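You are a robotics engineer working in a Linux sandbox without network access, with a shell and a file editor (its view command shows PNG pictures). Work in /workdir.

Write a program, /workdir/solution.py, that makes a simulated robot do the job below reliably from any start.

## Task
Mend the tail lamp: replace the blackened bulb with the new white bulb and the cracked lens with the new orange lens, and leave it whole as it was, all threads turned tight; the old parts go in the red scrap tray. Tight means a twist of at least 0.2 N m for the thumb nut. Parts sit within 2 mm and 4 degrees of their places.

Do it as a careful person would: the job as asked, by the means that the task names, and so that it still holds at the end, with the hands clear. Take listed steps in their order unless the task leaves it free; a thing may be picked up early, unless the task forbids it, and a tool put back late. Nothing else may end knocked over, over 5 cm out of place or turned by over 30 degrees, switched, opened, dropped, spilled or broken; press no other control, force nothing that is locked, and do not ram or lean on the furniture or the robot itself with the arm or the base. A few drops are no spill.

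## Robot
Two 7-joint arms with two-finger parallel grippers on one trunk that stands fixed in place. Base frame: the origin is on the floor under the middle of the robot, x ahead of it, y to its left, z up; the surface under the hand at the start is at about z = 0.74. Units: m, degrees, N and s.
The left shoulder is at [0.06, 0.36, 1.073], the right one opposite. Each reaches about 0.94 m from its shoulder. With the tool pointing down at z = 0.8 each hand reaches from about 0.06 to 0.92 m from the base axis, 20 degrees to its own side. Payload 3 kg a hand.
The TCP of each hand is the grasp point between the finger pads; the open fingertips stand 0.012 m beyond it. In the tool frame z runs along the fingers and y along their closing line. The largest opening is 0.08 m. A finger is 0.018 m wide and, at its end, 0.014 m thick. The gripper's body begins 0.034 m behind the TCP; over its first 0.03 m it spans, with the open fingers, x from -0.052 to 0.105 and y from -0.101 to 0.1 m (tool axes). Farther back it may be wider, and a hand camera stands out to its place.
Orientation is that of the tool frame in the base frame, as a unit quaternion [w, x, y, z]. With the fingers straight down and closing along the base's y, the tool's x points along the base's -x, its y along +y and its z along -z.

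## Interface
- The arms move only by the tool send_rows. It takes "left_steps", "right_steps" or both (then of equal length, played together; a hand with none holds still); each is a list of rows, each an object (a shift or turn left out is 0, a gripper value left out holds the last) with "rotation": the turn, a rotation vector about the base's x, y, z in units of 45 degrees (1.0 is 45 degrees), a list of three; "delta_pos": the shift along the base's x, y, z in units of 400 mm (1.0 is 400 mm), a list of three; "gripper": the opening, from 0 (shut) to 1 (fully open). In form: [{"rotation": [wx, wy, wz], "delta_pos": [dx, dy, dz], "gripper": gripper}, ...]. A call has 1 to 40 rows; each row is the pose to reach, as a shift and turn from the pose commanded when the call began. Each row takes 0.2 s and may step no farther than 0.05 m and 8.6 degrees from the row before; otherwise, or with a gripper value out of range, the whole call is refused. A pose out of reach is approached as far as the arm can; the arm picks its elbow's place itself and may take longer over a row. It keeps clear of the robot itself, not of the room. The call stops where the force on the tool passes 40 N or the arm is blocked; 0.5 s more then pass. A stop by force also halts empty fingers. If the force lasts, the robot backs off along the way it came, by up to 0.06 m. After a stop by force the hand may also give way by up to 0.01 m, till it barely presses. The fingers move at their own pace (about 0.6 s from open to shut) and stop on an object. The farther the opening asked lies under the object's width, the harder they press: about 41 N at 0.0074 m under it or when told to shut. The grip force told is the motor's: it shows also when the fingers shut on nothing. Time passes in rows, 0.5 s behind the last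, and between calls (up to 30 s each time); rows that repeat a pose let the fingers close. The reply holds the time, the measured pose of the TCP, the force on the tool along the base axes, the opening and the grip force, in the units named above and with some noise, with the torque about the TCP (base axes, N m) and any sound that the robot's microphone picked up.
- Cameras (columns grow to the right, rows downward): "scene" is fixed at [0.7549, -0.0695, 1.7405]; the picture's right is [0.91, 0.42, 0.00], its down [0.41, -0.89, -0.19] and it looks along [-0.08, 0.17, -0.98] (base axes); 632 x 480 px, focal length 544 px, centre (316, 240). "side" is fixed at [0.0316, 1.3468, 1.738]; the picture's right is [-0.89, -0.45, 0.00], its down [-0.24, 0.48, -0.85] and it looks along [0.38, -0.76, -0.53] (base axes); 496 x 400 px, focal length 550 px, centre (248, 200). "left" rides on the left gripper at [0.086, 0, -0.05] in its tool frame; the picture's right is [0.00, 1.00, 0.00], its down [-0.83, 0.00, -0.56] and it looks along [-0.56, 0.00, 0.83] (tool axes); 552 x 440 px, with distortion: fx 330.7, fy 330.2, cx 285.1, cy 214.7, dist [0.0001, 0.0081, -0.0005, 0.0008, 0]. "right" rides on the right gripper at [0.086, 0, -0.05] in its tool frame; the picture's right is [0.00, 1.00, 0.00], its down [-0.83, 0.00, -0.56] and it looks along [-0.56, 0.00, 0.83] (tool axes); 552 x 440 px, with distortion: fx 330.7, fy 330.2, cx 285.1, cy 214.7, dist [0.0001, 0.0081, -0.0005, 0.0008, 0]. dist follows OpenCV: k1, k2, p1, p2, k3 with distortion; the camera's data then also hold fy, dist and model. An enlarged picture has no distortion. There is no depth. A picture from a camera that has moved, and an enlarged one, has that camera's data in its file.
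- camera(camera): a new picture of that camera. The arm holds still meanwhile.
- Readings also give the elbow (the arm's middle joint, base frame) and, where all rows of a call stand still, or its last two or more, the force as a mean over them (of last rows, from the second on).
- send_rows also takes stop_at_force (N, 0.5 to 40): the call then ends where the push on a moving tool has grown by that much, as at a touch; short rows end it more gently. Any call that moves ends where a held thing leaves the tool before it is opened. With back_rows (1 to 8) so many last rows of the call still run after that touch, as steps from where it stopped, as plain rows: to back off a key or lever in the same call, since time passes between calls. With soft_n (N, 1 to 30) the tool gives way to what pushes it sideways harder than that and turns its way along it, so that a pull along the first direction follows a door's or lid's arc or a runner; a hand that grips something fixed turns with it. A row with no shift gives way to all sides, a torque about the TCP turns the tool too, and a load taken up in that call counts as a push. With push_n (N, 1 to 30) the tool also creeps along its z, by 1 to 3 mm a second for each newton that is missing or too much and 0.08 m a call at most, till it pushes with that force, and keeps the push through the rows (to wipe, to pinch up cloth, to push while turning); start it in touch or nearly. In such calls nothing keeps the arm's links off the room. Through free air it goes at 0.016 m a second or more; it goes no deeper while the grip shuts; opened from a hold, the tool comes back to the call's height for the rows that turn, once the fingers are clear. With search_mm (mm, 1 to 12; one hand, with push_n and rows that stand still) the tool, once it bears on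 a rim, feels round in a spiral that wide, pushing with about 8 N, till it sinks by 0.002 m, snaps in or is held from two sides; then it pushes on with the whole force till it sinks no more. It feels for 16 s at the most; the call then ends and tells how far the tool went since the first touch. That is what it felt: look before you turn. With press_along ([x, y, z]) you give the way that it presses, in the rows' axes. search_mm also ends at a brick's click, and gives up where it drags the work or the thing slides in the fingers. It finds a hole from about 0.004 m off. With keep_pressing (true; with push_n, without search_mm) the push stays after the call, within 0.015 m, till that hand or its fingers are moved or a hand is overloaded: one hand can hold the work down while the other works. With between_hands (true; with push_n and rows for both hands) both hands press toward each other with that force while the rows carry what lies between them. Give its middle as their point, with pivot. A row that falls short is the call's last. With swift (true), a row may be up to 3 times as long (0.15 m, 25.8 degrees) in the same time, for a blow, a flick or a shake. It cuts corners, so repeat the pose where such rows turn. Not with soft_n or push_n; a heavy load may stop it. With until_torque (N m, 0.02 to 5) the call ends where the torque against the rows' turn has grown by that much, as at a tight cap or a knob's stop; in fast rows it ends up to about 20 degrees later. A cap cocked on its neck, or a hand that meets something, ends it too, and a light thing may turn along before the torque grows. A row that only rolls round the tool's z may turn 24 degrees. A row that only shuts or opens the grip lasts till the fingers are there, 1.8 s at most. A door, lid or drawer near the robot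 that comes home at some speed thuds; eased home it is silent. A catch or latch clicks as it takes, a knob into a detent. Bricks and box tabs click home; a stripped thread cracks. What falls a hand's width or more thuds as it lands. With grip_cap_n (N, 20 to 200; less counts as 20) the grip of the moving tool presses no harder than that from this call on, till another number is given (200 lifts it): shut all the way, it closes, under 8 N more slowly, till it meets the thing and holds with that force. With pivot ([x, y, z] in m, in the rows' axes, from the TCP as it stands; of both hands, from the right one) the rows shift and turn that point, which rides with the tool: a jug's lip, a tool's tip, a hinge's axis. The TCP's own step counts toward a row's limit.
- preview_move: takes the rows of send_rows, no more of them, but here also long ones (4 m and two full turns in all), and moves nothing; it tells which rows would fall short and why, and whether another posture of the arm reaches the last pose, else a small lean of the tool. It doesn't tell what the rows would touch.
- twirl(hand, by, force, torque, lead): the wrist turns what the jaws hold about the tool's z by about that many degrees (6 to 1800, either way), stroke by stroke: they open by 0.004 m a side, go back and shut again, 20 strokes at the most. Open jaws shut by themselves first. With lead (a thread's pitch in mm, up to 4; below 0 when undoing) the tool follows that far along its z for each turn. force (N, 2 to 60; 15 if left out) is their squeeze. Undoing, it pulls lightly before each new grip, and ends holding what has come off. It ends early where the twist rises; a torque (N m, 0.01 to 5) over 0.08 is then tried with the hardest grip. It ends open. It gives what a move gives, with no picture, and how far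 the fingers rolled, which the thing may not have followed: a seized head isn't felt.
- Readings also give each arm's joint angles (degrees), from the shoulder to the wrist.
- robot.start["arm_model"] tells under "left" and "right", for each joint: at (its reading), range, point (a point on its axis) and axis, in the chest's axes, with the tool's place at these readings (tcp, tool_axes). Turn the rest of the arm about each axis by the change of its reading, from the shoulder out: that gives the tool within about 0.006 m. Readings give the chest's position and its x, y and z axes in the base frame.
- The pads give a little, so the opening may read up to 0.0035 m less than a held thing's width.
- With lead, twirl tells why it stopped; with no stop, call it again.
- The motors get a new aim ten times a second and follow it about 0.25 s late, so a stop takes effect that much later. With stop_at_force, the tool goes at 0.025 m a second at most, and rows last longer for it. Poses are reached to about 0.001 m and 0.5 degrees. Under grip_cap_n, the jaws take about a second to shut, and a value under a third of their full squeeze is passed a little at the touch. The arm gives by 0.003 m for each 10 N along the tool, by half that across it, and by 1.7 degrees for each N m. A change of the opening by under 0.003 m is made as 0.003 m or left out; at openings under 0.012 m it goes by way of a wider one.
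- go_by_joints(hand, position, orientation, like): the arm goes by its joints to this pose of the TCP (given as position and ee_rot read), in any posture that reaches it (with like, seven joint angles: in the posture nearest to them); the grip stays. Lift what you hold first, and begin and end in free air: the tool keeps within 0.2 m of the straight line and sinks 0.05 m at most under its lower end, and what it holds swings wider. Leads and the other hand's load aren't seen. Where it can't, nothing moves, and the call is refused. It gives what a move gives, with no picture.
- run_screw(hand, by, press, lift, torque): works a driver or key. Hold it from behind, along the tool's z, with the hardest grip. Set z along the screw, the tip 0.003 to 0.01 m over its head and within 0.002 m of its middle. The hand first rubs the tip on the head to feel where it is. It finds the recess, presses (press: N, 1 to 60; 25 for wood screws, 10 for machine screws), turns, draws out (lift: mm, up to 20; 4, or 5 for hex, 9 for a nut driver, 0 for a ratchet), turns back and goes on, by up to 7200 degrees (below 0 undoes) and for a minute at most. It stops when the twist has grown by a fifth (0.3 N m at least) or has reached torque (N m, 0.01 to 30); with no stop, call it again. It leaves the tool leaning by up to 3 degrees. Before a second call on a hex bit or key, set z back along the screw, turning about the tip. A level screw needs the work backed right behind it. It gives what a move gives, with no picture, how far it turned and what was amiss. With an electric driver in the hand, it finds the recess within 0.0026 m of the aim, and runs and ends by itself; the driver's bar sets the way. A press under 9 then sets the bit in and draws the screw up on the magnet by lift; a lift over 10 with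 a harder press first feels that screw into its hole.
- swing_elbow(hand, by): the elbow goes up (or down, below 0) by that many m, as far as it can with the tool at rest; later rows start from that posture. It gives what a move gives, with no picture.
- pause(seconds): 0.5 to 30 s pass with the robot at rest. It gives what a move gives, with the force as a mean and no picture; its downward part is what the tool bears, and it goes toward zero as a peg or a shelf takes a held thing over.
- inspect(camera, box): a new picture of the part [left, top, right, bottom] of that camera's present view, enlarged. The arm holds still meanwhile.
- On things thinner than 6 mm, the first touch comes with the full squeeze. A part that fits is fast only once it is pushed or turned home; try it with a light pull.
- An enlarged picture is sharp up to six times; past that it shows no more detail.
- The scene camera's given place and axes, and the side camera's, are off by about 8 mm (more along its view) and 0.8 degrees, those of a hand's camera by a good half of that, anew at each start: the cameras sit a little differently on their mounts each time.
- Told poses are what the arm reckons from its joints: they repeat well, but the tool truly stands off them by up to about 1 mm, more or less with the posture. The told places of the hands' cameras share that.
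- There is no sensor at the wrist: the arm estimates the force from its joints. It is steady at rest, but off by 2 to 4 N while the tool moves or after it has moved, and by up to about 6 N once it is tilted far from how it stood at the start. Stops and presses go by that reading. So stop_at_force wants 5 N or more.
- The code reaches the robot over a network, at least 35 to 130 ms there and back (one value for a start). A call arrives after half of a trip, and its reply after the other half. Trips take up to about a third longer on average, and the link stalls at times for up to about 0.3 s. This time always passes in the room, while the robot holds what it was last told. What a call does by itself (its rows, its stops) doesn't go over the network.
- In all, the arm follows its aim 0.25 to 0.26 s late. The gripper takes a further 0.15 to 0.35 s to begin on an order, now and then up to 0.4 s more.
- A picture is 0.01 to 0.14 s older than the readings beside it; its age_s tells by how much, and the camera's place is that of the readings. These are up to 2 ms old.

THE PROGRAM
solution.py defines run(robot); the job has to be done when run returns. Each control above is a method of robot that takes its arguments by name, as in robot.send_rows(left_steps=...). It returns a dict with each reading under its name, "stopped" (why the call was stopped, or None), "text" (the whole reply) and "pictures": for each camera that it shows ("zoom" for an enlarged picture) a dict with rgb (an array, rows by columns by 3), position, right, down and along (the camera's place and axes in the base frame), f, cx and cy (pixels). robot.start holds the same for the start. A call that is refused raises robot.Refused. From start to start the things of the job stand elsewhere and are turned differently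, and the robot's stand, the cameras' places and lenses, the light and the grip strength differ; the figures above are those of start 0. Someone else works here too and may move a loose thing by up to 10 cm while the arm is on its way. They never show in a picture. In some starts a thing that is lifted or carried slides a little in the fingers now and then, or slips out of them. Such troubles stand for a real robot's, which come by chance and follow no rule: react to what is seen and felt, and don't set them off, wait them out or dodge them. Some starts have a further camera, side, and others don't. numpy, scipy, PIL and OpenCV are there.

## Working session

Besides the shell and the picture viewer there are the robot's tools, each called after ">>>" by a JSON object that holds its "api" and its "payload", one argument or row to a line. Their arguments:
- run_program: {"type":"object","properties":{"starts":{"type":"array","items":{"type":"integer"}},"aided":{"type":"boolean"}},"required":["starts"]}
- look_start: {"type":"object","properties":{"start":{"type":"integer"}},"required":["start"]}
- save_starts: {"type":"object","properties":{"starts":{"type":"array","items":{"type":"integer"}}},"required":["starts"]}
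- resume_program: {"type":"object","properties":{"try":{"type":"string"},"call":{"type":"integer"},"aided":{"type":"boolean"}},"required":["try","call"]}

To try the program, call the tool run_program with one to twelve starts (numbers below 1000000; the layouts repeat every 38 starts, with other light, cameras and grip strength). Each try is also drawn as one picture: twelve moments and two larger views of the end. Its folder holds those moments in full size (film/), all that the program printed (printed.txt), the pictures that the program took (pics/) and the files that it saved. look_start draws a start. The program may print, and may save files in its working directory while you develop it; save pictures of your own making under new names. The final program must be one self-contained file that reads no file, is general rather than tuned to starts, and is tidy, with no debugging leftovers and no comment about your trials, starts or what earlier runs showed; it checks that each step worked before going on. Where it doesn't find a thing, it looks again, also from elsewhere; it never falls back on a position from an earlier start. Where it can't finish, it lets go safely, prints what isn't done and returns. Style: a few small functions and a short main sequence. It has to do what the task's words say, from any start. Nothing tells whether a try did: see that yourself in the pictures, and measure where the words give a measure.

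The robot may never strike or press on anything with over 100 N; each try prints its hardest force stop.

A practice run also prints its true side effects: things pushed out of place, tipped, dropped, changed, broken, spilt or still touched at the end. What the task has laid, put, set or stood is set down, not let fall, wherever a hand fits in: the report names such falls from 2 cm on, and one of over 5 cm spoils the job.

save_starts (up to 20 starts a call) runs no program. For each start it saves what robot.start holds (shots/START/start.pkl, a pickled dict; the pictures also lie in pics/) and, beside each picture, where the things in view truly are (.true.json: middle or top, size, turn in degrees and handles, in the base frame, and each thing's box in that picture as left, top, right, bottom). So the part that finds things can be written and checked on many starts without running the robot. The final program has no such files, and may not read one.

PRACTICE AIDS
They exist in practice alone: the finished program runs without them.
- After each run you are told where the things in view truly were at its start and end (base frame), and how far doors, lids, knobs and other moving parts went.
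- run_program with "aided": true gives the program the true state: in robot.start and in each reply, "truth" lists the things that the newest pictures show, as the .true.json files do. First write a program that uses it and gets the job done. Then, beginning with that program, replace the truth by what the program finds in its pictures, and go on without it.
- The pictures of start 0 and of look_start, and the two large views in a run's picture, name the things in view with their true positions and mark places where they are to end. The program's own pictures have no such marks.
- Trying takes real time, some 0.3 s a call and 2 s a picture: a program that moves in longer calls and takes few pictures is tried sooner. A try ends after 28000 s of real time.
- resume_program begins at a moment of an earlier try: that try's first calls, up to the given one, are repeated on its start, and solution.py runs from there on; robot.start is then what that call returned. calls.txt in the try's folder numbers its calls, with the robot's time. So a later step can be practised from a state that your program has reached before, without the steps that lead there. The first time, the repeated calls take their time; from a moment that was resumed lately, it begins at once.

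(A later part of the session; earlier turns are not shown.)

```bash
cd /workdir && ls runs | grep 027; for s in 7 0 1 3 4 9 12; do echo "--- $s"; grep -nE "^Trying|FORCED|SEARCHED|CRASH|left the tool|Not done|mended" runs/027_start$s/printed.txt | cut -c1-170 | head -40; done
```

```text
027_start0
027_start1
027_start10
027_start11
027_start12
027_start3
027_start31
027_start36
027_start4
027_start6
027_start7
027_start9
--- 7
133: 359.7 #124 l send2<go<set_down [ 0.4797 -0.1541  0.7761] [-90.2   0.2] F [0.1, 0.0, 1.5] Tz 0.06 w 0.0466 j3 18 stopped in row 3 (left hand): the held thing left the
134:Trying to take off the bezel: the bezel slipped out of the fingers
209:Trying to scrap the blackened bulb: the right hand finds no room or doesn't reach
231:Trying to scrap the blackened bulb: the right hand finds no room or doesn't reach
253:Trying to scrap the blackened bulb: the right hand finds no room or doesn't reach
275:Trying to scrap the blackened bulb: the right hand finds no room or doesn't reach
296:Trying to scrap the blackened bulb: the right hand finds no room or doesn't reach
318:Trying to scrap the blackened bulb: the right hand finds no room or doesn't reach
337:Trying to scrap the blackened bulb: the right hand finds no room or doesn't reach
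349:Not done: scrap the blackened bulb; fit the new bulb; fit the new lens; put the bezel back; screw a thumb nut tight; screw a thumb nut tight; put the lamp back
--- 0
91:FORCED DROP thumb nut 0.03
94:Trying to undo a thumb nut: dropped on purpose
111:SEARCHED thumb nut astray [   0.6079    0.1809    0.784  -425.344 ] seat [0.6077 0.1822 0.778 ] true [0.608, 0.183, 0.792] -64.0 0
157:FORCED DROP thumb nut 0.03
160:Trying to undo a thumb nut: dropped on purpose
184:SEARCHED thumb nut astray [   0.6952   -0.0133    0.7846 -425.0309] seat [ 0.6957 -0.0125  0.778 ] true [0.696, -0.012, 0.792] -65.0 0
213:FORCED DROP bezel 0.02
216:Trying to take off the bezel: dropped on purpose
240:SEARCHED bezel astray [   0.6496    0.0822    0.768  -425.4178] seat [0.6502 0.0826 0.768 ] true [0.65, 0.084, 0.773] -65.0 0
274:FORCED DROP cracked lens 0.02
277:Trying to scrap the cracked lens: dropped on purpose
333:Trying to scrap the cracked lens: the cracked lens isn't to be seen
362:Trying to scrap the cracked lens: the cracked lens isn't to be seen
391:Trying to scrap the cracked lens: the cracked lens isn't to be seen
420:Trying to scrap the cracked lens: the cracked lens isn't to be seen
449:Trying to scrap the cracked lens: the cracked lens isn't to be seen
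478:Trying to scrap the cracked lens: the cracked lens isn't to be seen
485:Not done: scrap the cracked lens; loosen the blackened bulb; scrap the blackened bulb; fit the new bulb; fit the new lens; put the bezel back; screw a thumb nut tight
--- 1
79:FORCED DROP thumb nut 0.03
82:Trying to undo a thumb nut: dropped on purpose
126:FORCED DROP thumb nut 0.03
129:Trying to undo a thumb nut: dropped on purpose
152:SEARCHED thumb nut astray [   0.5815   -0.0121    0.7852 -105.4479] seat [ 0.5823 -0.0125  0.778 ] true [0.582, -0.013, 0.792] -109.0 0
160: 434.3 #167 l send2<shift<pick [ 0.5816 -0.0125  0.8446] [-105.6    0.3] F [0.4, 0.4, 0.3] Tz -0.04 w 0.0191 j3 0 stopped in row 1 (left hand): the held thing left th
161:Trying to undo a thumb nut: the thumb nut slipped out of the fingers
184:SEARCHED thumb nut astray [   0.5799   -0.0124    0.7843 -105.4479] seat [ 0.5823 -0.0125  0.778 ] true [0.581, -0.012, 0.792] -116.0 0
214:FORCED DROP bezel 0.02
217:Trying to take off the bezel: dropped on purpose
240:SEARCHED bezel astray [   0.6063    0.0906    0.768  -106.2635] seat [0.6082 0.0907 0.768 ] true [0.607, 0.09, 0.773] -106.0 0
274:FORCED DROP cracked lens 0.02
277:Trying to scrap the cracked lens: dropped on purpose
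331:Trying to scrap the cracked lens: the cracked lens isn't to be seen
363:Trying to scrap the cracked lens: the cracked lens isn't to be seen
396:Trying to scrap the cracked lens: the cracked lens isn't to be seen
427:Trying to scrap the cracked lens: the cracked lens isn't to be seen
458:Trying to scrap the cracked lens: the cracked lens isn't to be seen
492:Trying to scrap the cracked lens: the cracked lens isn't to be seen
498:Not done: scrap the cracked lens; loosen the blackened bulb; scrap the blackened bulb; fit the new bulb; fit the new lens; put the bezel back; screw a thumb nut tight
--- 3
78:FORCED DROP thumb nut 0.029
81:Trying to undo a thumb nut: dropped on purpose
124:FORCED DROP thumb nut 0.03
127:Trying to undo a thumb nut: dropped on purpose
151:SEARCHED thumb nut astray [   0.5246    0.0281    0.7847 -474.9694] seat [0.5254 0.0278 0.778 ] true [0.525, 0.028, 0.792] -155.0 0
181:Trying to take off the bezel: the bezel doesn't come off
197:FORCED DROP bezel 0.044
200:Trying to take off the bezel: dropped on purpose
224:SEARCHED bezel astray [   0.5687    0.1238    0.768  -475.9025] seat [0.5683 0.1242 0.768 ] true [0.569, 0.123, 0.773] -116.0 0
257:FORCED DROP cracked lens 0.044
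260:Trying to scrap the cracked lens: dropped on purpose
284:SEARCHED cracked lens astray [   0.5955    0.1796    0.7626 -475.986 ] seat [0.5968 0.1791 0.762 ] true [0.596, 0.179, 0.782] -119.0 0
394:FORCED DROP blackened bulb 0.045
397:Trying to scrap the blackened bulb: dropped on purpose
430:Trying to scrap the blackened bulb: the right hand finds no room or doesn't reach
435:Trying to scrap the blackened bulb: the right hand finds no room or doesn't reach
440:Trying to scrap the blackened bulb: the right hand finds no room or doesn't reach
445:Trying to scrap the blackened bulb: the right hand finds no room or doesn't reach
450:Trying to scrap the blackened bulb: the right hand finds no room or doesn't reach
455:Trying to scrap the blackened bulb: the right hand finds no room or doesn't reach
461:Not done: scrap the blackened bulb; fit the new bulb; fit the new lens; put the bezel back; screw a thumb nut tight; screw a thumb nut tight; put the lamp back
--- 4
61:FORCED DROP thumb nut 0.03
64:Trying to undo a thumb nut: dropped on purpose
82:SEARCHED thumb nut astray [  0.5172   0.1934   0.7845 278.804 ] seat [0.5159 0.1933 0.778 ] true [0.516, 0.194, 0.792] -92.0 0
123:FORCED DROP thumb nut 0.03
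126:Trying to undo a thumb nut: dropped on purpose
148:SEARCHED thumb nut astray [  0.5487  -0.0167   0.7845 278.1685] seat [ 0.5479 -0.0167  0.778 ] true [0.548, -0.016, 0.792] -96.0 0
177:FORCED DROP bezel 0.044
180:Trying to take off the bezel: dropped on purpose
203:SEARCHED bezel astray [  0.5338   0.0884   0.768  278.5389] seat [0.5336 0.0874 0.768 ] true [0.533, 0.089, 0.773] -81.0 0
234:FORCED DROP cracked lens 0.045
237:Trying to scrap the cracked lens: dropped on purpose
263:SEARCHED cracked lens astray [  0.5265   0.1494   0.762  278.4575] seat [0.5237 0.1505 0.762 ] true [0.524, 0.15, 0.782] -81.0 0
367:FORCED DROP blackened bulb 0.045
370:Trying to scrap the blackened bulb: dropped on purpose
395:SEARCHED blackened bulb astray [  0.5276   0.1499   0.7785 277.728 ] seat [0.5257 0.1516 0.777 ] true [0.526, 0.15, 0.769] -86.0 0
435:Trying to scrap the blackened bulb: the right hand finds no room or doesn't reach
462:Trying to scrap the blackened bulb: the right hand finds no room or doesn't reach
489:Trying to scrap the blackened bulb: the right hand finds no room or doesn't reach
516:Trying to scrap the blackened bulb: the right hand finds no room or doesn't reach
541:Trying to scrap the blackened bulb: the right hand finds no room or doesn't reach
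568:Trying to scrap the blackened bulb: the right hand finds no room or doesn't reach
575:Not done: scrap the blackened bulb; fit the new bulb; fit the new lens; put the bezel back; screw a thumb nut tight; screw a thumb nut tight; put the lamp back
--- 9
298:Trying to fit the new bulb: the new bulb doesn't find its socket
599:The tail lamp is mended.
--- 12
328: 612.4 #295 l send2<wriggle<fit_bezel [0.6498 0.0365 0.7994] [-106.     0.2] F [-1.6, 1.4, 2.2] Tz -0.03 w 0.0426 j3 9 stopped in row 15 (left hand): the held thing l
329:Trying to put the bezel back: the bezel slipped out of the fingers
357:SEARCHED bezel astray [   0.6504    0.0379    0.768  -105.8665] seat [0.6505 0.038  0.768 ] true [0.65, 0.037, 0.773] -106.0 0
579:The tail lamp is mended.
```

```bash
cd /workdir && sed -n 120,215p runs/027_start7/printed.txt | sed 's/  */ /g' | cut -c1-170; ls runs/027_start7
```

```text
 343.9 #113 l send2<travel<look_down [0.5523 0.209 0.9201] [-115.7 0.1] F [0.4, -0.6, -0.3] Tz 0.01 w 0.0799 j3 28 
 343.9 #114 fit track lamp [0.5285 0.1592 0.74 ] [-475. 0. 0.] m 0.84 moved [ 0.2 -0.8 0. ] ('ERR', [1.5, 0.2], 0.766, -115.0, 0) 
 343.9 plan reach_for [0.5285 0.1592 0.7818] -475.0 0.0
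 345.4 #115 l send2<travel<reach_for [0.5282 0.1589 0.8317] [-114.7 -0.4] F [0.3, 0.9, -0.4] Tz 0.02 w 0.074 j3 24 
 345.4 #116 fit track lamp [0.5283 0.1585 0.74 ] [-475.2 0. 0. ] m 0.84 moved [-0.2 -0.7 0. ] ('ERR', [1.3, -0.5], 0.766, -115.0, 0) 
 346.4 #117 l send2<go<settle [0.5282 0.1587 0.8316] [-115.1 0.1] F [0.7, 0.4, -0.5] Tz 0.0 w 0.074 j3 24 
 349.1 #118 l send2<go<lower [0.5285 0.1581 0.7834] [-115.1 0.4] F [0.5, -0.3, 1.5] Tz 0.12 w 0.074 j3 20 
 350.0 #119 l send2<go<lower [0.5285 0.1587 0.7825] [-115.1 -0.4] F [-0.3, 0.6, 1.5] Tz 0.13 w 0.074 j3 19 
 351.7 #120 l send2<grip<clasp [0.5282 0.1588 0.7823] [-115.1 -0.3] F [0.3, 0.9, 1.2] Tz 0.05 w 0.0566 j3 19 
 353.4 #121 l send2<shift<pick [0.5284 0.1589 0.8021] [-115. -0.3] F [0.1, 1.1, -4.4] Tz -0.06 w 0.0566 j3 21 
 354.4 #122 l send2<shift<pick [0.5283 0.1587 0.8273] [-115. -0.3] F [0.6, 0.3, -3.2] Tz 0.03 w 0.0566 j3 23 
 354.4 plan set_down [ 0.48 -0.1547 0.7543] -450.2 0.0
 358.2 #123 l send2<travel<set_down [ 0.4804 -0.1547 0.8013] [-90.6 -0.1] F [-0.1, 2.0, -3.4] Tz -0.11 w 0.0566 j3 19 
 359.7 #124 l send2<go<set_down [ 0.4797 -0.1541 0.7761] [-90.2 0.2] F [0.1, 0.0, 1.5] Tz 0.06 w 0.0466 j3 18 stopped in row 3 (left hand): the held thing left the tool; 
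Trying to take off the bezel: the bezel slipped out of the fingers
 361.7 #125 r send2<grip<let_go [ 0.4002 -0.4203 1.0401] [0.2 0.2] F [-1.1, 0.0, -0.3] Tz 0.02 w 0.0799 j3 -5 
 362.7 #126 l send2<grip<let_go [ 0.4796 -0.1545 0.7765] [-90.2 0.2] F [0.3, 0.1, 1.1] Tz 0.03 w 0.0159 j3 18 
 363.6 #127 l send2<shift<back_off [ 0.4797 -0.1541 0.8209] [-90.2 0.1] F [0.0, 1.0, -1.3] Tz 0.06 w 0.0159 j3 20 
 365.0 #128 l send2<go<retire [ 0.4706 -0.0946 0.9496] [-90.2 0.2] F [-0.1, -0.4, -0.9] Tz 0.0 w 0.0159 j3 25 
 368.5 #129 l send2<go<retire [0.4005 0.4203 1.0406] [ 0.3 -0. ] F [-0.1, -0.6, -0.8] Tz 0.07 w 0.0795 j3 0 
 371.3 #130 r send2<travel<look_down [ 0.5689 -0.1726 0.9501] [20.3 -0.3] F [-1.1, 0.8, -0.2] Tz -0.11 w 0.0799 j3 9 
 371.3 #131 fit measure scrap tray [ 0.6208 -0.1541 0.74 ] [89.9 0. 0. ] m 0.97 moved [-2.5 -0.8 0. ] ('ERR', [0.8, 0.9], 0.755, -90.0, 0) 
===== 371.3 #131 scrap ['cracked lens']
 372.3 #132 r send2<travel<look_down [ 0.569 -0.1727 0.9504] [20.2 0.5] F [-1.1, 0.6, -0.6] Tz -0.19 w 0.0799 j3 9 
 372.3 #133 fit measure scrap tray [ 0.6207 -0.1541 0.74 ] [89.9 0. 0. ] m 0.96 moved [-2.6 -1.1 0. ] ('ERR', [0.7, 0.9], 0.755, -90.0, 0) 
 375.2 #134 r send2<travel<look_down [0.5045 0.1083 0.9199] [64.7 0. ] F [-0.4, -0.1, -0.1] Tz -0.03 w 0.0799 j3 21 
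 375.2 #135 fit track lamp [0.5293 0.1603 0.74 ] [-475.2 0. 0. ] m 0.87 moved [1. 1.7 0. ] ('ERR', [1.3, 1.3], 0.766, -115.0, 0) 
 375.2 plan reach_for [0.5557 0.2164 0.787 ] -295.2 0.0
 376.9 #136 r send2<travel<reach_for [0.5558 0.2157 0.8367] [64.6 -0.4] F [-0.5, -0.5, -0.5] Tz 0.04 w 0.0622 j3 17 
 376.9 #137 fit track lamp [0.5286 0.1603 0.74 ] [-475.1 0. 0. ] m 0.90 moved [-0.7 0. 0. ] ('ERR', [0.6, 1.3], 0.766, -115.0, 0) 
 377.9 #138 r send2<go<settle [0.5552 0.2163 0.837 ] [65.1 0.2] F [-0.4, 0.3, -0.3] Tz -0.05 w 0.0622 j3 17 
 378.6 #139 r send2<go<settle [0.555 0.2166 0.8367] [64.6 -0.2] F [-0.8, 0.4, -0.6] Tz -0.04 w 0.0622 j3 17 
 381.1 #140 r send2<go<lower [0.5542 0.2172 0.7887] [65.1 0.2] F [-1.6, 1.0, -0.1] Tz -0.02 w 0.0622 j3 16 
 381.9 #141 r send2<go<lower [0.5546 0.2159 0.7869] [64.6 0.1] F [-1.3, 0.7, 1.0] Tz -0.03 w 0.0622 j3 16 
 384.0 #142 r send2<grip<clasp [0.5548 0.2159 0.7869] [64.6 0.1] F [-1.3, 0.6, 0.8] Tz -0.03 w 0.0437 j3 16 
 385.8 #143 r send2<shift<pick [0.5554 0.2164 0.8074] [64.6 0.1] F [-0.9, 1.2, -0.1] Tz -0.13 w 0.044 j3 16 
 386.5 #144 r send2<shift<pick [0.5546 0.2159 0.832 ] [64.6 0. ] F [-0.9, 1.0, -2.6] Tz -0.13 w 0.044 j3 17 
 386.5 plan set_down [ 0.613 -0.1344 0.7755] 20.2 18
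 389.8 #145 r send2<travel<set_down [ 0.6133 -0.1342 0.8203] [20.2 18. ] F [-0.5, 1.7, 0.5] Tz 0.04 w 0.044 j3 2 
 391.8 #146 r send2<go<set_down [ 0.6135 -0.1342 0.7829] [20.2 18. ] F [-0.4, 1.5, 0.1] Tz 0.07 w 0.044 j3 0 
 393.7 #147 r send2<shift<touch_down [ 0.6136 -0.1344 0.7759] [20.2 17.9] F [-1.1, 2.0, 0.1] Tz -0.08 w 0.044 j3 0 stopped in row 7 (right hand): the force on the tool ch
 394.9 #148 r send2<grip<let_go [ 0.6136 -0.1344 0.7759] [20.2 17.9] F [-1.1, 2.1, 0.0] Tz -0.08 w 0.0599 j3 0 
 395.9 #149 r send2<shift<back_off [ 0.6079 -0.1369 0.8196] [20.2 17.9] F [-1.5, -0.2, -0.6] Tz -0.05 w 0.0599 j3 2 
 397.5 #150 r send2<travel<look_down [ 0.5694 -0.1727 0.9506] [20.3 0.2] F [-0.1, 0.7, -0.3] Tz 0.12 w 0.0799 j3 10 
 397.5 #151 fit measure scrap tray [ 0.6207 -0.1541 0.74 ] [89.9 0. 0. ] m 0.96 moved [-5.9 -6. 0. ] ('ERR', [0.7, 0.9], 0.755, -90.0, 0) 
===== 397.5 #151 loosen_bulb []
 398.6 #152 r send2<go<retire [ 0.5351 -0.222 0.9501] [20.3 0.4] F [0.0, 0.1, -0.3] Tz 0.02 w 0.0799 j3 8 
 400.6 #153 r send2<go<retire [ 0.4 -0.42 1.0394] [ 0.2 -0.2] F [-0.2, 1.4, -0.4] Tz -0.02 w 0.0799 j3 -3 
 404.4 #154 l send2<travel<look_down [0.5514 0.2098 0.9199] [-115.3 0.1] F [-1.0, 0.2, 0.4] Tz -0.02 w 0.0795 j3 3 
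 404.4 #155 fit track lamp [0.5289 0.159 0.74 ] [-475. 0. 0.] m 0.89 moved [ 0.3 -1.2 0. ] ('ERR', [0.9, 0.0], 0.766, -115.0, 0) 
 404.4 plan reach_for [0.5551 0.2152 0.785 ] -475.0 22.0
 405.9 #156 l send2<travel<reach_for [0.5557 0.2158 0.8354] [-114.7 21.8] F [-2.5, 1.3, -0.6] Tz 0.1 w 0.0414 j3 10 
 405.9 #157 fit track lamp [0.5288 0.1588 0.74 ] [-475. 0. 0.] m 0.85 moved [-0.1 -0.2 0. ] ('ERR', [0.8, -0.2], 0.766, -115.0, 0) 
 406.9 #158 l send2<go<settle [0.555 0.2153 0.8354] [-115. 22.1] F [-1.7, 0.7, -0.3] Tz 0.01 w 0.0414 j3 10 
 409.4 #159 l send2<go<lower [0.5547 0.2144 0.7866] [-115. 22.1] F [-1.2, 0.0, 1.2] Tz 0.15 w 0.0414 j3 11 
 410.2 #160 l send2<go<lower [0.5545 0.2144 0.7854] [-114.5 22. ] F [-1.3, 0.1, 1.8] Tz 0.21 w 0.0414 j3 11 
 411.8 #161 l send2<grip<clasp [0.5543 0.2147 0.7854] [-114.5 22. ] F [-1.2, -0.2, 1.6] Tz 0.18 w 0.0241 j3 11 
 414.9 #162 r send2<go<loosen_bulb [0.47 0.0321 0.9108] [65. 22.] F [-0.3, 1.0, 0.8] Tz -0.02 w 0.0 j3 16 
 421.9 #163 r send2<go<loosen_bulb [0.5277 0.1554 0.8279] [65.4 22. ] F [0.0, 0.7, 0.4] Tz -0.08 w 0.0 j3 7 
 424.2 #164 r send2<shift<touch_down [0.5278 0.1561 0.8174] [65.4 22. ] F [-0.2, 1.3, 0.5] Tz 0.06 w 0.0 j3 7 stopped in row 9 (right hand): the force on the tool changed
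 425.1 #165 r send2<shift<press [0.5279 0.1563 0.8173] [65.4 22.1] F [-1.5, 0.1, 5.6] Tz 0.07 w 0.0 j3 7 
 426.1 #166 r send2<shift<press [0.528 0.1564 0.8173] [65.4 22.1] F [-3.3, -1.6, 11.2] Tz 0.07 w 0.0 j3 7 
 427.1 #167 r send2<shift<press [0.528 0.1564 0.8173] [65.4 22.1] F [-5.0, -3.1, 16.7] Tz 0.05 w 0.0 j3 7 
 428.1 #168 r send2<shift<press [0.528 0.1564 0.8172] [65.4 22.3] F [-4.8, -3.3, 21.4] Tz 0.05 w 0.0 j3 7 
 429.0 #169 r send2<shift<press [0.528 0.1564 0.8172] [65.4 22.4] F [-6.6, -4.8, 26.6] Tz 0.06 w 0.0 j3 7 
 430.0 #170 l send2<shift<loosen_bulb [0.5543 0.2147 0.7854] [-114.5 21.9] F [2.8, 0.9, -3.7] Tz 0.15 w 0.0241 j3 11 
 431.0 #171 l send2<shift<loosen_bulb [0.5543 0.2148 0.7854] [-114.5 21.9] F [4.9, 0.6, -9.0] Tz 0.14 w 0.0241 j3 11 
 432.7 #172 l send2<shift<loosen_bulb [0.5551 0.2148 0.7912] [-114.5 22. ] F [0.1, -0.6, 1.3] Tz 0.12 w 0.0241 j3 11 ['heard: pop']
 433.5 #173 l send2<go<loosen_bulb [0.5543 0.2149 0.7882] [-115.1 22. ] F [0.7, -0.6, 2.0] Tz 0.16 w 0.0241 j3 11 
 434.4 #174 l send2<grip<let_go [0.5539 0.2147 0.7887] [-115. 22.] F [0.9, -0.8, 1.9] Tz 0.15 w 0.0403 j3 11 
 435.8 #175 r send2<shift<loosen_bulb [0.5276 0.1561 0.8274] [65.4 22. ] F [-0.8, 1.6, 0.1] Tz -0.01 w 0.0 j3 7 
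 437.2 #176 r send2<go<loosen_bulb [0.4698 0.0319 0.9096] [64.8 22.3] F [-0.6, 1.9, 0.0] Tz 0.03 w 0.0 j3 19 
 438.2 #177 l send2<shift<back_off [0.5565 0.2214 0.8315] [-115. 22.] F [-0.1, 0.9, -1.0] Tz 0.12 w 0.0403 j3 10 
===== 438.2 #177 scrap ['blackened bulb']
 439.5 #178 l send2<go<retire [0.5197 0.2684 0.9497] [-115.1 22. ] F [0.4, -1.3, -1.3] Tz 0.1 w 0.0403 j3 8 
 443.3 #179 l send2<go<retire [0.4009 0.4197 1.0405] [ 0.2 -0.2] F [1.4, -0.2, -0.4] Tz -0.04 w 0.0799 j3 20 
 443.3 #180 by joints left [-30.4, -36.5, 20.0, 156.0, 13.5, 59.8, -20.9] -> [-4.3, -34.9, -5.6, 156.6, -3.8, 58.2, -6.6] None
 447.2 #181 r send2<travel<look_down [ 0.569 -0.173 0.9502] [20. -0.1] F [-0.4, 1.5, -0.2] Tz -0.02 w 0.0799 j3 -3 
 447.2 #182 fit measure scrap tray [ 0.621 -0.1544 0.74 ] [90. 0. 0.] m 0.94 moved [-5.7 -6.2 0. ] ('ERR', [1.0, 0.6], 0.755, -90.0, 0) 
 449.9 #183 r send2<travel<look_down [0.506 0.1088 0.9198] [65.1 -0.2] F [-1.2, 0.2, -0.6] Tz -0.07 w 0.0799 j3 8 
 449.9 #184 fit track lamp [0.5302 0.1608 0.74 ] [-475.4 0. 0. ] m 0.87 moved [1.4 1.9 0. ] ('ERR', [1.2, 1.8], 0.766, -115.0, 0) 
 449.9 plan reach_for [0.5568 0.2168 0.783 ] -295.4 0.0
 451.7 #185 r send2<travel<reach_for [0.5562 0.2164 0.8331] [64.8 0.1] F [-0.5, -0.2, 0.2] Tz -0.14 w 0.0425 j3 7 
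 451.7 #186 fit track lamp [0.5297 0.1604 0.74 ] [-475.4 0. 0. ] m 0.87 moved [-0.5 -0.3 0. ] ('ERR', [0.7, 1.4], 0.766, -115.0, 0) 
 454.3 #187 r send2<go<lower [0.5562 0.2172 0.7852] [64.3 0.1] F [-0.1, 0.2, -0.2] Tz 0.05 w 0.0418 j3 6 
 455.1 #188 r send2<go<lower [0.5567 0.2161 0.7829] [64.8 0.1] F [0.4, 0.3, -0.1] Tz -0.04 w 0.0418 j3 7 
 456.7 #189 r send2<grip<clasp [0.5566 0.2162 0.7831] [64.8 0.1] F [0.4, 0.2, -0.2] Tz -0.04 w 0.0241 j3 7 
 458.5 #190 r send2<shift<pick [0.5568 0.2161 0.8029] [64.8 0.1] F [-1.1, 1.4, -1.3] Tz 0.08 w 0.0241 j3 7 
 459.4 #191 r send2<shift<pick [0.557 0.2163 0.8285] [64.8 0. ] F [-0.8, 0.1, 0.0] Tz 0.06 w 0.0241 j3 7 
Trying to scrap the blackened bulb: the right hand finds no room or doesn't reach
 460.4 #192 r send2<shift<back_off [0.5568 0.2163 0.8725] [64.8 0. ] F [-1.3, 1.5, -0.6] Tz -0.11 w 0.0241 j3 7 
 461.2 #193 l send2<grip<let_go [0.4005 0.4201 1.0397] [0.2 0. ] F [0.1, 0.2, 0.9] Tz -0.09 w 0.0799 j3 -5 
 461.2 plan set_down [0.63 0.0399 0.7771] -295.4 0.0
 463.4 #194 r send2<travel<set_down [0.6297 0.0393 0.8255] [64.5 -0.1] F [-0.4, 0.2, -0.6] Tz 0.06 w 0.0241 j3 6 
 465.6 #195 r send2<go<set_down [0.6303 0.0399 0.785 ] [64.5 -0.1] F [-0.6, 0.4, 0.5] Tz 0.0 w 0.0241 j3 6 
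 467.9 #196 r send2<shift<touch_down [0.6309 0.0403 0.7755] [64.5 -0.1] F [-0.2, -0.3, -0.2] Tz -0.03 w 0.0241 j3 6 stopped in row 9 (right hand): the force on the tool c
calls.txt
film
film.png
heights.png
heights191.png
heights209.png
heights227.png
heights245.png
heights262.png
heights280.png
heights295.png
log.pkl
pics
printed.txt
solution.py
state_00_0.pkl
state_01_35.pkl
state_02_50.pkl
state_03_82.pkl
state_04_112.pkl
state_05_131.pkl
state_06_151.pkl
state_07_177.pkl
state_08_295.pkl
```

```bash
cd /workdir && sed -n 394,436p runs/027_start3/printed.txt | sed 's/  */ /g' | cut -c1-170; echo; sed -n 78,104p runs/027_start3/printed.txt | sed 's/  */ /g' | cut -c1-170; echo; sed -n 172,183p runs/027_start3/printed.txt | sed 's/  */ /g' | cut -c1-170
```

```text
FORCED DROP blackened bulb 0.045
 757.9 #385 r send2<shift<pick [0.5957 0.18 0.8276] [64.3 -0.2] F [0.7, -1.2, 0.3] Tz -0.01 w 0.0292 j3 4 
 758.9 #386 r send2<shift<send2 [0.5958 0.1801 0.8585] [64.3 -0.1] F [0.7, -0.5, -0.9] Tz 0.0 w 0.0292 j3 4 
Trying to scrap the blackened bulb: dropped on purpose
 760.0 #387 r send2<grip<let_go [0.5955 0.1801 0.8584] [64.3 -0.1] F [0.5, -0.5, -0.9] Tz 0.0 w 0.0451 j3 4 
 761.0 #388 r send2<shift<back_off [0.5954 0.1801 0.9028] [64.3 -0.1] F [1.0, -2.0, -0.5] Tz -0.03 w 0.0451 j3 4 
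 761.8 #389 l send2<grip<let_go [0.3999 0.4199 1.0403] [ 0.1 -0.2] F [-1.7, -1.4, -0.5] Tz -0.15 w 0.0799 j3 -5 
 762.7 #390 r send2<go<retire [0.5772 0.1231 0.9505] [64.3 0. ] F [1.4, -0.5, -0.1] Tz 0.05 w 0.0451 j3 5 
 767.0 #391 r send2<go<retire [ 0.4 -0.4189 1.0399] [ 0.2 -0.2] F [0.4, -1.2, 0.0] Tz 0.0 w 0.0799 j3 -18 
 767.0 #392 by joints right [8.9, -36.3, -18.4, 156.2, -12.2, 59.5, 0.0] -> [-4.1, -34.8, -6.0, 156.4, -3.7, 58.5, -7.3] None
 771.5 #393 l send2<travel<look_down [0.5436 0.1967 0.9501] [-18.8 0.1] F [-1.8, -0.9, 0.0] Tz -0.11 w 0.0799 j3 8 
 771.5 #394 fit measure blackened bulb [0.565 0.2265 0.771 ] [0. 0. 0.] m 0.21 moved [-6.3 0.4 0. ] ('ERR', [-31.0, 46.5], 0.769, -112.0, 0) 
 774.4 #395 l send2<travel<look_down [0.6039 0.2353 0.9502] [-98.6 0. ] F [-2.4, 0.5, 0.6] Tz -0.12 w 0.0799 j3 10 
 774.4 #396 fit measure blackened bulb [0.5979 0.2461 0.771 ] [0. 0. 0.] m 0.37 moved [-3.4 -5.5 0. ] ('ERR', [1.9, 66.1], 0.769, -112.0, 0) 
 778.0 #397 l send2<travel<look_round [0.5806 0.4497 1.1194] [ 0. -20.] F [-1.8, 1.3, 1.2] Tz -0.04 w 0.0799 j3 -3 
 780.6 #399 l send2<travel<look_round [0.6793 0.3305 1.1203] [-0. -9.8] F [-1.5, 0.4, 0.9] Tz -0.13 w 0.0799 j3 1 
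 783.2 #401 l send2<travel<look_round [0.5592 0.1206 1.1206] [ -0.1 -22.1] F [-0.1, 0.2, 1.6] Tz -0.17 w 0.0799 j3 10 
 785.0 #403 l send2<go<retire [0.5317 0.1721 1.12 ] [ -0.1 -22.1] F [-1.4, 1.1, 0.7] Tz -0.13 w 0.0799 j3 8 
 787.9 #404 l send2<go<retire [0.4009 0.421 1.0395] [0. 0.3] F [-2.3, -1.4, -1.0] Tz -0.14 w 0.0799 j3 -7 
 791.3 #405 r send2<travel<look_round [ 0.62 -0.0803 1.1193] [ -0.5 -10.1] F [1.2, -2.4, 0.2] Tz -0.02 w 0.0799 j3 14 
 794.0 #407 r send2<travel<look_round [ 0.58 -0.3491 1.1211] [ 0.2 -20. ] F [1.4, -1.5, -0.9] Tz 0.03 w 0.0799 j3 4 
 794.0 #408 fit measure blackened bulb [0.3744 0.2308 0.771 ] [0. 0. 0.] m 0.21 moved [-3.6 0.3 0. ] ('ERR', [-221.6, 50.8], 0.769, -112.0, 0) 
 794.0 #408 fit measure blackened bulb [0.8888 0.7128 0.771 ] [0. 0. 0.] m 0.00 moved [0. 0. 0.] ('ERR', [292.8, 532.8], 0.769, -112.0, 0) 
 794.0 #408 fit measure blackened bulb [0.3759 0.0207 0.771 ] [0. 0. 0.] m 0.12 moved [-4.2 -1.1 0. ] ('ERR', [-220.1, -159.3], 0.769, -112.0, 0) 
 794.0 #408 fit measure blackened bulb [ 0.6148 -0.3723 0.771 ] [0. 0. 0.] m 0.62 moved [2.8 1.7 0. ] ('ERR', [18.8, -552.3], 0.769, -112.0, 0) 
 795.6 #409 r send2<go<retire [ 0.5243 -0.3717 1.1197] [ 0.1 -20. ] F [1.7, -0.6, -0.5] Tz 0.04 w 0.0799 j3 2 
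 797.7 #410 r send2<go<retire [ 0.4005 -0.4197 1.041 ] [ 0.3 -0.2] F [0.7, -1.6, 0.1] Tz -0.08 w 0.0799 j3 -2 
 802.7 #411 l send2<travel<look_down [ 0.508 -0.2092 0.9536] [-50.6 -0.6] F [-1.8, 0.3, -0.8] Tz -0.15 w 0.0799 j3 20 
 804.2 #412 l send2<travel<look_down [ 0.5124 -0.2387 0.9507] [-52.9 -0.3] F [-1.3, -1.3, -2.0] Tz 0.01 w 0.0799 j3 20 
 804.2 #413 fit measure blackened bulb [ 0.599 -0.5217 0.771 ] [0. 0. 0.] m 0.32 moved [-4.8 -0.4 0. ] ('ERR', [3.0, -701.7], 0.769, -112.0, 0) 
 807.2 #414 l send2<travel<look_down [ 0.5483 -0.2099 0.9498] [-133. 0.3] F [-1.5, -0.2, -0.1] Tz -0.04 w 0.0799 j3 32 
 807.2 #415 fit measure blackened bulb [ 0.5934 -0.3528 0.771 ] [0. 0. 0.] m 0.33 moved [-4.7 -1.4 0. ] ('ERR', [-2.6, -532.8], 0.769, -112.0, 0) 
 808.4 #416 l send2<go<retire [ 0.5341 -0.1524 0.9497] [-132.9 0.2] F [-1.4, -1.3, -0.5] Tz -0.24 w 0.0799 j3 34 
 812.6 #417 l send2<go<retire [0.3998 0.4217 1.0401] [ 0.1 -0.1] F [-0.8, -0.7, -0.7] Tz -0.11 w 0.0799 j3 11 
 815.6 #418 r send2<travel<look_down [ 0.5701 -0.1272 0.95 ] [23.9 -0. ] F [0.4, -0.5, 0.4] Tz 0.06 w 0.0799 j3 14 
 815.6 #419 fit measure scrap tray [ 0.6198 -0.1054 0.74 ] [89.8 0. 0. ] m 0.93 moved [-1.7 -1.5 0. ] ('ERR', [-0.2, -0.4], 0.755, -90.0, 0) 
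Trying to scrap the blackened bulb: the right hand finds no room or doesn't reach
 817.3 #420 r send2<grip<let_go [ 0.5697 -0.128 0.9501] [24.4 0.1] F [0.6, -0.7, 0.3] Tz 0.12 w 0.0799 j3 14 
 818.1 #421 l send2<grip<let_go [0.4001 0.4206 1.0401] [ 0.1 -0.1] F [-1.1, -0.9, -0.6] Tz -0.1 w 0.0799 j3 11 
 818.9 #422 r send2<travel<look_down [ 0.5697 -0.128 0.9501] [24.4 0.1] F [0.6, -0.7, 0.3] Tz 0.13 w 0.0799 j3 14 
 818.9 #423 fit measure scrap tray [ 0.6198 -0.1054 0.74 ] [89.8 0. 0. ] m 0.93 moved [-1.5 -1.5 0. ] ('ERR', [-0.2, -0.4], 0.755, -90.0, 0) 
Trying to scrap the blackened bulb: the right hand finds no room or doesn't reach
 819.8 #424 r send2<grip<let_go [ 0.5697 -0.128 0.9501] [24.4 0.1] F [0.6, -0.7, 0.4] Tz 0.12 w 0.0799 j3 14 

FORCED DROP thumb nut 0.029
 199.3 #76 l send2<shift<unscrew [0.6164 0.2208 0.8219] [-115.4 0.3] F [-1.2, 0.0, -2.0] Tz 0.0 w 0.03 j3 31 
 200.3 #77 l send2<shift<send2 [0.6167 0.2205 0.8527] [-115.3 0.1] F [-0.7, -1.1, -0.8] Tz 0.11 w 0.03 j3 34 
Trying to undo a thumb nut: dropped on purpose
 201.0 #78 r send2<grip<let_go [ 0.3999 -0.42 1.0398] [0.1 0.2] F [0.5, -0.5, -1.3] Tz 0.03 w 0.0799 j3 -5 
 202.2 #79 l send2<grip<let_go [0.6166 0.2205 0.8525] [-115.4 0.3] F [-0.8, -1.2, -0.8] Tz 0.11 w 0.0459 j3 34 
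 203.3 #80 l send2<shift<back_off [0.6163 0.2206 0.8971] [-115.3 0.3] F [-1.4, -1.5, 0.4] Tz 0.1 w 0.0459 j3 37 
 206.7 #81 l send2<travel<look_down [0.5634 0.2338 0.9505] [-13.8 -0.1] F [-1.6, -0.6, -0.1] Tz -0.08 w 0.0799 j3 27 
 209.5 #83 l send2<travel<look_down [0.6208 0.2753 0.9491] [-94.5 0.2] F [-1.8, -1.4, -1.3] Tz -0.07 w 0.0799 j3 33 
 212.8 #85 l send2<travel<look_round [0.5797 0.4498 1.1207] [ 0.4 -20.4] F [-1.5, 0.2, 0.9] Tz -0.03 w 0.0799 j3 19 
 214.8 #87 l send2<travel<look_round [0.6807 0.3307 1.1198] [ 0.1 -10.1] F [-0.4, 0.4, 0.4] Tz 0.07 w 0.0799 j3 23 
 217.2 #89 l send2<travel<look_round [0.5593 0.1194 1.1205] [ -0. -21.4] F [-0.1, 0.9, 1.1] Tz 0.02 w 0.0799 j3 33 
 218.3 #91 l send2<go<retire [0.5318 0.1728 1.1199] [ 0.1 -21.9] F [-0.1, 1.1, 1.3] Tz -0.03 w 0.0799 j3 31 
 220.4 #92 l send2<go<retire [0.3997 0.4199 1.0398] [-0.1 0.3] F [-0.8, -0.9, 0.4] Tz 0.13 w 0.0799 j3 11 
 223.8 #93 r send2<travel<look_round [ 0.6195 -0.0806 1.1207] [ -0.3 -10.3] F [1.0, -0.8, -1.2] Tz -0.01 w 0.0799 j3 14 
 226.4 #95 r send2<travel<look_round [ 0.5804 -0.35 1.1199] [ 0.4 -19.8] F [1.8, 0.3, 0.1] Tz 0.07 w 0.0799 j3 4 
 226.4 #96 fit measure thumb nut [0.5406 0.4819 0.74 ] [0. 0. 0.] m 0.54 moved [ 2.1 -0.6 0. ] ('ERR', [-75.4, 261.9], 0.792, -116.0, 0) 
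 227.7 #97 r send2<go<retire [ 0.5246 -0.3713 1.1183] [ 0.2 -19.8] F [2.0, -1.9, -0.4] Tz 0.07 w 0.0799 j3 3 
 229.1 #98 r send2<go<retire [ 0.3997 -0.4201 1.041 ] [-0.1 -0.2] F [1.5, -0.2, -0.1] Tz -0.01 w 0.0799 j3 -2 
 230.7 #99 l send2<travel<look_down [0.4879 0.4683 0.9502] [14.1 -0.4] F [-0.8, -0.1, -1.5] Tz -0.09 w 0.0799 j3 13 
 233.6 #101 l send2<travel<look_down [0.5178 0.5325 0.95 ] [-65.9 0.2] F [-0.7, 0.4, -0.7] Tz -0.04 w 0.0799 j3 6 
===== 233.6 #102 unscrew ['thumb nut']
 237.0 #103 l send2<travel<look_down [0.5949 0.1742 0.9204] [-115.5 0.2] F [-1.3, -0.1, 0.1] Tz -0.03 w 0.0799 j3 27 
 237.0 #104 fit track lamp [0.5703 0.1245 0.74 ] [-474.9 0. 0. ] m 0.85 moved [-0.4 -0.1 0. ] ('ERR', [-0.7, 0.5], 0.766, -115.0, 0) 
 237.0 plan reach_for [0.5257 0.0283 0.7925] -474.9 0.0
 238.9 #105 l send2<travel<reach_for [0.5249 0.0286 0.8416] [-115. -0.1] F [-1.2, -0.3, 0.4] Tz 0.13 w 0.0418 j3 25 
 238.9 #106 fit track lamp [0.5701 0.1239 0.74 ] [-475. 0. 0.] m 0.89 moved [-0.2 -0.5 0. ] ('ERR', [-0.9, -0.1], 0.766, -115.0, 0) 

 431.0 #176 l send2<travel<reach_for [0.5688 0.1252 0.8319] [-115. -0.1] F [-1.6, -0.1, 0.5] Tz -0.01 w 0.0748 j3 -6 
 431.0 #177 fit track lamp [0.5691 0.1246 0.74 ] [-475.2 0. 0. ] m 0.83 moved [-0.3 -0.3 0. ] ('ERR', [-0.9, 0.6], 0.766, -116.0, 0) 
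 431.9 #178 l send2<go<settle [0.5696 0.1247 0.832 ] [-115.6 -0. ] F [-1.2, -0.4, -0.2] Tz -0.04 w 0.0748 j3 -5 
 432.6 #179 l send2<go<settle [0.5691 0.1239 0.832 ] [-115. -0.] F [-1.4, -0.7, 0.0] Tz 0.02 w 0.0748 j3 -5 
 433.4 #180 l send2<go<settle [0.5688 0.1252 0.8321] [-115.6 -0.1] F [-1.6, -1.4, 0.4] Tz 0.06 w 0.0748 j3 -5 
 435.9 #181 l send2<go<lower [0.5687 0.125 0.7832] [-115.1 0. ] F [-1.6, 0.3, 0.7] Tz -0.01 w 0.0748 j3 -4 
 436.6 #182 l send2<go<lower [0.5698 0.1242 0.7821] [-115.1 0. ] F [-1.7, 0.3, -0.1] Tz 0.01 w 0.0748 j3 -4 
 438.5 #183 l send2<grip<clasp [0.5695 0.1244 0.7821] [-115.1 -0.1] F [-2.7, 0.9, 1.6] Tz 0.04 w 0.0567 j3 -4 
 440.1 #184 l send2<shift<pick [0.5696 0.1242 0.7899] [-115.2 0.4] F [-0.3, -0.6, -3.2] Tz 0.1 w 0.0567 j3 -4 stopped in row 5 (left hand): the force on the tool changed 
Trying to take off the bezel: the bezel doesn't come off
 440.8 #185 r send2<grip<let_go [ 0.3999 -0.4198 1.0401] [-0. 0.5] F [-0.4, -0.7, 0.3] Tz 0.08 w 0.0799 j3 -5 
 442.0 #186 l send2<grip<let_go [0.5697 0.1241 0.7909] [-115.1 0.1] F [-0.4, -0.5, -0.9] Tz -0.15 w 0.0726 j3 -4 
```

```bash
cd /workdir && sed -n 274,335p runs/027_start0/printed.txt | grep -E "fit measure|Trying|plan" | sed 's/  */ /g' | cut -c1-170; echo; sed -n 274,335p runs/027_start1/printed.txt | grep -E "fit measure|Trying|plan"| sed 's/  */ /g' | cut -c1-170; echo;  sed -n 82,105p runs/027_start1/printed.txt | grep -E "fit measure|Trying|plan"| sed 's/  */ /g' | cut -c1-170; echo; sed -n 395,440p runs/027_start4/printed.txt | grep -E "fit measure|Trying|plan"| sed 's/  */ /g' | cut -c1-170; for s in 0 1 3 4 7; do grep -h "SEARCHED" runs/027_start$s/printed.txt | wc -l; done
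```

```text
Trying to scrap the cracked lens: dropped on purpose
 595.1 #277 fit measure cracked lens [0.723 0.3386 0.74 ] [0. 0. 0.] m 0.31 moved [-11.9 -0.6 0. ] ('ERR', [99.0, 198.6], 0.782, -65.0, 0) 
 598.7 #279 fit measure cracked lens [0.5697 0.2693 0.74 ] [0. 0. 0.] m 0.15 moved [7.3 2.1 0. ] ('ERR', [-54.3, 129.3], 0.782, -65.0, 0) 
 616.0 #291 fit measure cracked lens [0.7391 0.5112 0.74 ] [0. 0. 0.] m 0.40 moved [3.7 1. 0. ] ('ERR', [115.1, 371.2], 0.782, -65.0, 0) 
 616.0 #291 fit measure cracked lens [0.7348 0.3583 0.74 ] [0. 0. 0.] m 0.52 moved [-1.8 2.5 0. ] ('ERR', [110.8, 218.3], 0.782, -65.0, 0) 
 621.4 #295 fit measure cracked lens [0.7443 0.3565 0.74 ] [0. 0. 0.] m 0.27 moved [ 7. -1.3 0. ] ('ERR', [120.3, 216.5], 0.782, -65.0, 0) 
 621.4 #295 fit measure cracked lens [0.7443 0.3565 0.74 ] [0. 0. 0.] m 0.27 moved [ 7. -1.3 0. ] ('ERR', [120.3, 216.5], 0.782, -65.0, 0) 
 624.4 #297 fit measure cracked lens [0.7371 0.3571 0.74 ] [0. 0. 0.] m 0.22 moved [-2.1 1.1 0. ] ('ERR', [113.1, 217.1], 0.782, -65.0, 0) 
 624.4 #297 fit measure cracked lens [0.7371 0.3571 0.74 ] [0. 0. 0.] m 0.22 moved [-2.1 1.1 0. ] ('ERR', [113.1, 217.1], 0.782, -65.0, 0) 
 624.4 #297 fit measure cracked lens [0.7264 0.3583 0.74 ] [0. 0. 0.] m 0.28 moved [0.4 4.8 0. ] ('ERR', [102.4, 218.3], 0.782, -65.0, 0) 
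 624.4 #297 fit measure cracked lens [ 0.513 -0.035 0.74 ] [0. 0. 0.] m 0.00 moved [0. 0. 0.] ('ERR', [-111.0, -175.0], 0.782, -65.0, 0) 
 631.8 #301 fit measure scrap tray [ 0.7201 -0.1541 0.74 ] [89.8 0. 0. ] m 0.94 moved [-2. -0.5 0. ] ('ERR', [0.1, 0.9], 0.755, -90.0, 0) 
 631.8 plan reach_for [0.7348 0.3583 0.765 ] -435.5 0
 638.5 #305 fit measure cracked lens [0.746 0.3541 0.74 ] [0. 0. 0.] m 0.09 moved [ 6.4 -0.6 0. ] ('ERR', [122.0, 214.1], 0.782, -65.0, 0) 
 638.5 #305 fit measure cracked lens [0.7396 0.3671 0.74 ] [0. 0. 0.] m 0.11 moved [-0.3 11.2 0. ] ('ERR', [115.6, 227.1], 0.782, -65.0, 0) 
 641.5 #307 fit measure cracked lens [0.7401 0.3564 0.74 ] [0. 0. 0.] m 0.24 moved [ 2.7 -1.5 0. ] ('ERR', [116.1, 216.4], 0.782, -65.0, 0) 
 641.5 #307 fit measure cracked lens [0.7401 0.3564 0.74 ] [0. 0. 0.] m 0.24 moved [ 2.7 -1.5 0. ] ('ERR', [116.1, 216.4], 0.782, -65.0, 0) 
 644.4 #309 fit measure cracked lens [0.7373 0.3623 0.74 ] [0. 0. 0.] m 0.27 moved [-1.9 6.4 0. ] ('ERR', [113.3, 222.3], 0.782, -65.0, 0) 
 644.4 #309 fit measure cracked lens [0.7373 0.3623 0.74 ] [0. 0. 0.] m 0.27 moved [-1.9 6.4 0. ] ('ERR', [113.3, 222.3], 0.782, -65.0, 0) 
 661.6 #321 fit measure cracked lens [0.7379 0.3569 0.74 ] [0. 0. 0.] m 0.29 moved [-1. 0.2 0. ] ('ERR', [113.9, 216.9], 0.782, -65.0, 0) 
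 661.6 #321 fit measure cracked lens [0.7354 0.3574 0.74 ] [0. 0. 0.] m 0.46 moved [-1.3 0.7 0. ] ('ERR', [111.4, 217.4], 0.782, -65.0, 0) 
 661.6 #321 fit measure cracked lens [0.7258 0.3597 0.74 ] [0. 0. 0.] m 0.22 moved [-0.2 3.2 0. ] ('ERR', [101.8, 219.7], 0.782, -65.0, 0) 
 661.6 #321 fit measure cracked lens [ 0.5115 -0.035 0.74 ] [0. 0. 0.] m 0.00 moved [0. 0. 0.] ('ERR', [-112.5, -175.0], 0.782, -65.0, 0) 
Trying to scrap the cracked lens: the cracked lens isn't to be seen

Trying to scrap the cracked lens: dropped on purpose
 634.3 #289 fit measure cracked lens [0.6941 0.3487 0.74 ] [0. 0. 0.] m 0.17 moved [6.6 1.7 0. ] ('ERR', [70.1, 198.7], 0.786, -106.0, 8) 
 656.2 #303 fit measure cracked lens [0.6846 0.5139 0.74 ] [0. 0. 0.] m 0.35 moved [-0.4 2.4 0. ] ('ERR', [60.6, 363.9], 0.786, -106.0, 8) 
 656.2 #303 fit measure cracked lens [0.686 0.5091 0.74 ] [0. 0. 0.] m 0.28 moved [-2.5 -0.4 0. ] ('ERR', [62.0, 359.1], 0.786, -106.0, 8) 
 656.2 #303 fit measure cracked lens [0.5276 0.3196 0.74 ] [0. 0. 0.] m 0.96 moved [ 0.6 -2.4 0. ] ('ERR', [-96.4, 169.6], 0.786, -106.0, 8) 
 661.2 #307 fit measure cracked lens [0.6719 0.5086 0.74 ] [0. 0. 0.] m 0.16 moved [-0.7 -7. 0. ] ('ERR', [47.9, 358.6], 0.786, -106.0, 8) 
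 664.2 #309 fit measure cracked lens [0.6831 0.3591 0.74 ] [0. 0. 0.] m 0.22 moved [-6.1 2.5 0. ] ('ERR', [59.1, 209.1], 0.786, -106.0, 8) 
 671.4 #313 fit measure scrap tray [ 0.67 -0.1556 0.74 ] [90. 0. 0.] m 0.98 moved [-2.4 -0.9 0. ] ('ERR', [0.0, -0.6], 0.755, -90.0, 0) 
 671.4 plan reach_for [0.5276 0.3196 0.765 ] -166.4 0
 686.5 #320 fit measure cracked lens [0.6716 0.5085 0.74 ] [0. 0. 0.] m 0.23 moved [-3.6 -4.1 0. ] ('ERR', [47.6, 358.5], 0.786, -106.0, 8) 
 689.5 #322 fit measure cracked lens [0.693 0.3624 0.74 ] [0. 0. 0.] m 0.16 moved [2.4 2.8 0. ] ('ERR', [69.0, 212.4], 0.786, -106.0, 8) 
 708.0 #334 fit measure cracked lens [0.6835 0.5124 0.74 ] [0. 0. 0.] m 0.43 moved [-3.5 -0.2 0. ] ('ERR', [59.5, 362.4], 0.786, -106.0, 8) 
 708.0 #334 fit measure cracked lens [0.6929 0.5085 0.74 ] [0. 0. 0.] m 0.36 moved [5.1 0.5 0. ] ('ERR', [68.9, 358.5], 0.786, -106.0, 8) 
 708.0 #334 fit measure cracked lens [0.5279 0.3197 0.74 ] [0. 0. 0.] m 0.96 moved [-0.1 -3.8 0. ] ('ERR', [-96.1, 169.7], 0.786, -106.0, 8) 
 712.9 #338 fit measure cracked lens [0.6747 0.509 0.74 ] [0. 0. 0.] m 0.20 moved [-1.3 -4.4 0. ] ('ERR', [50.7, 359.0], 0.786, -106.0, 8) 
 715.9 #340 fit measure cracked lens [0.6832 0.3597 0.74 ] [0. 0. 0.] m 0.20 moved [-6. 0.9 0. ] ('ERR', [59.2, 209.7], 0.786, -106.0, 8) 
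Trying to scrap the cracked lens: the cracked lens isn't to be seen

Trying to undo a thumb nut: dropped on purpose
 233.6 #97 fit measure thumb nut [0.6522 0.225 0.74 ] [0. 0. 0.] m 0.76 moved [-1.8 -4. 0. ] ('ERR', [12.2, 33.0], 0.792, -110.0, 0) 
 243.6 plan reach_for [ 0.5823 -0.0119 0.7925] -105.4 0.0

 777.6 plan reach_for [0.5276 0.1499 0.7845] 277.7 0.0
 789.7 plan set_down [0.4651 0.4896 0.7772] 277.7 0.0
 806.1 #401 fit measure scrap tray [ 0.6696 -0.1542 0.74 ] [90. 0. 0.] m 0.94 moved [-2.3 0.5 0. ] ('ERR', [-0.4, 0.8], 0.755, -90.0, 0) 
 806.1 plan reach_for [0.4649 0.4898 0.777 ] 277.7 0
 812.7 #405 fit measure blackened bulb [0.4636 0.4898 0.771 ] [0. 0. 0.] m 0.87 moved [ 0.2 -0. 0. ] ('ERR', [0.6, -0.2], 0.762, -87.0, 0) 
 812.7 #405 fit measure blackened bulb [0.4637 0.4752 0.753 ] [93.9 0. 0. ] m 0.41 moved [-2.6 0.3 0. ] ('ERR', [0.7, -14.8], 0.762, -87.0, 0) 
 820.8 plan set_down [0.4651 0.4892 0.7768] 277.7 0
Trying to scrap the blackened bulb: the right hand finds no room or doesn't reach
3
3
3
5
0
```

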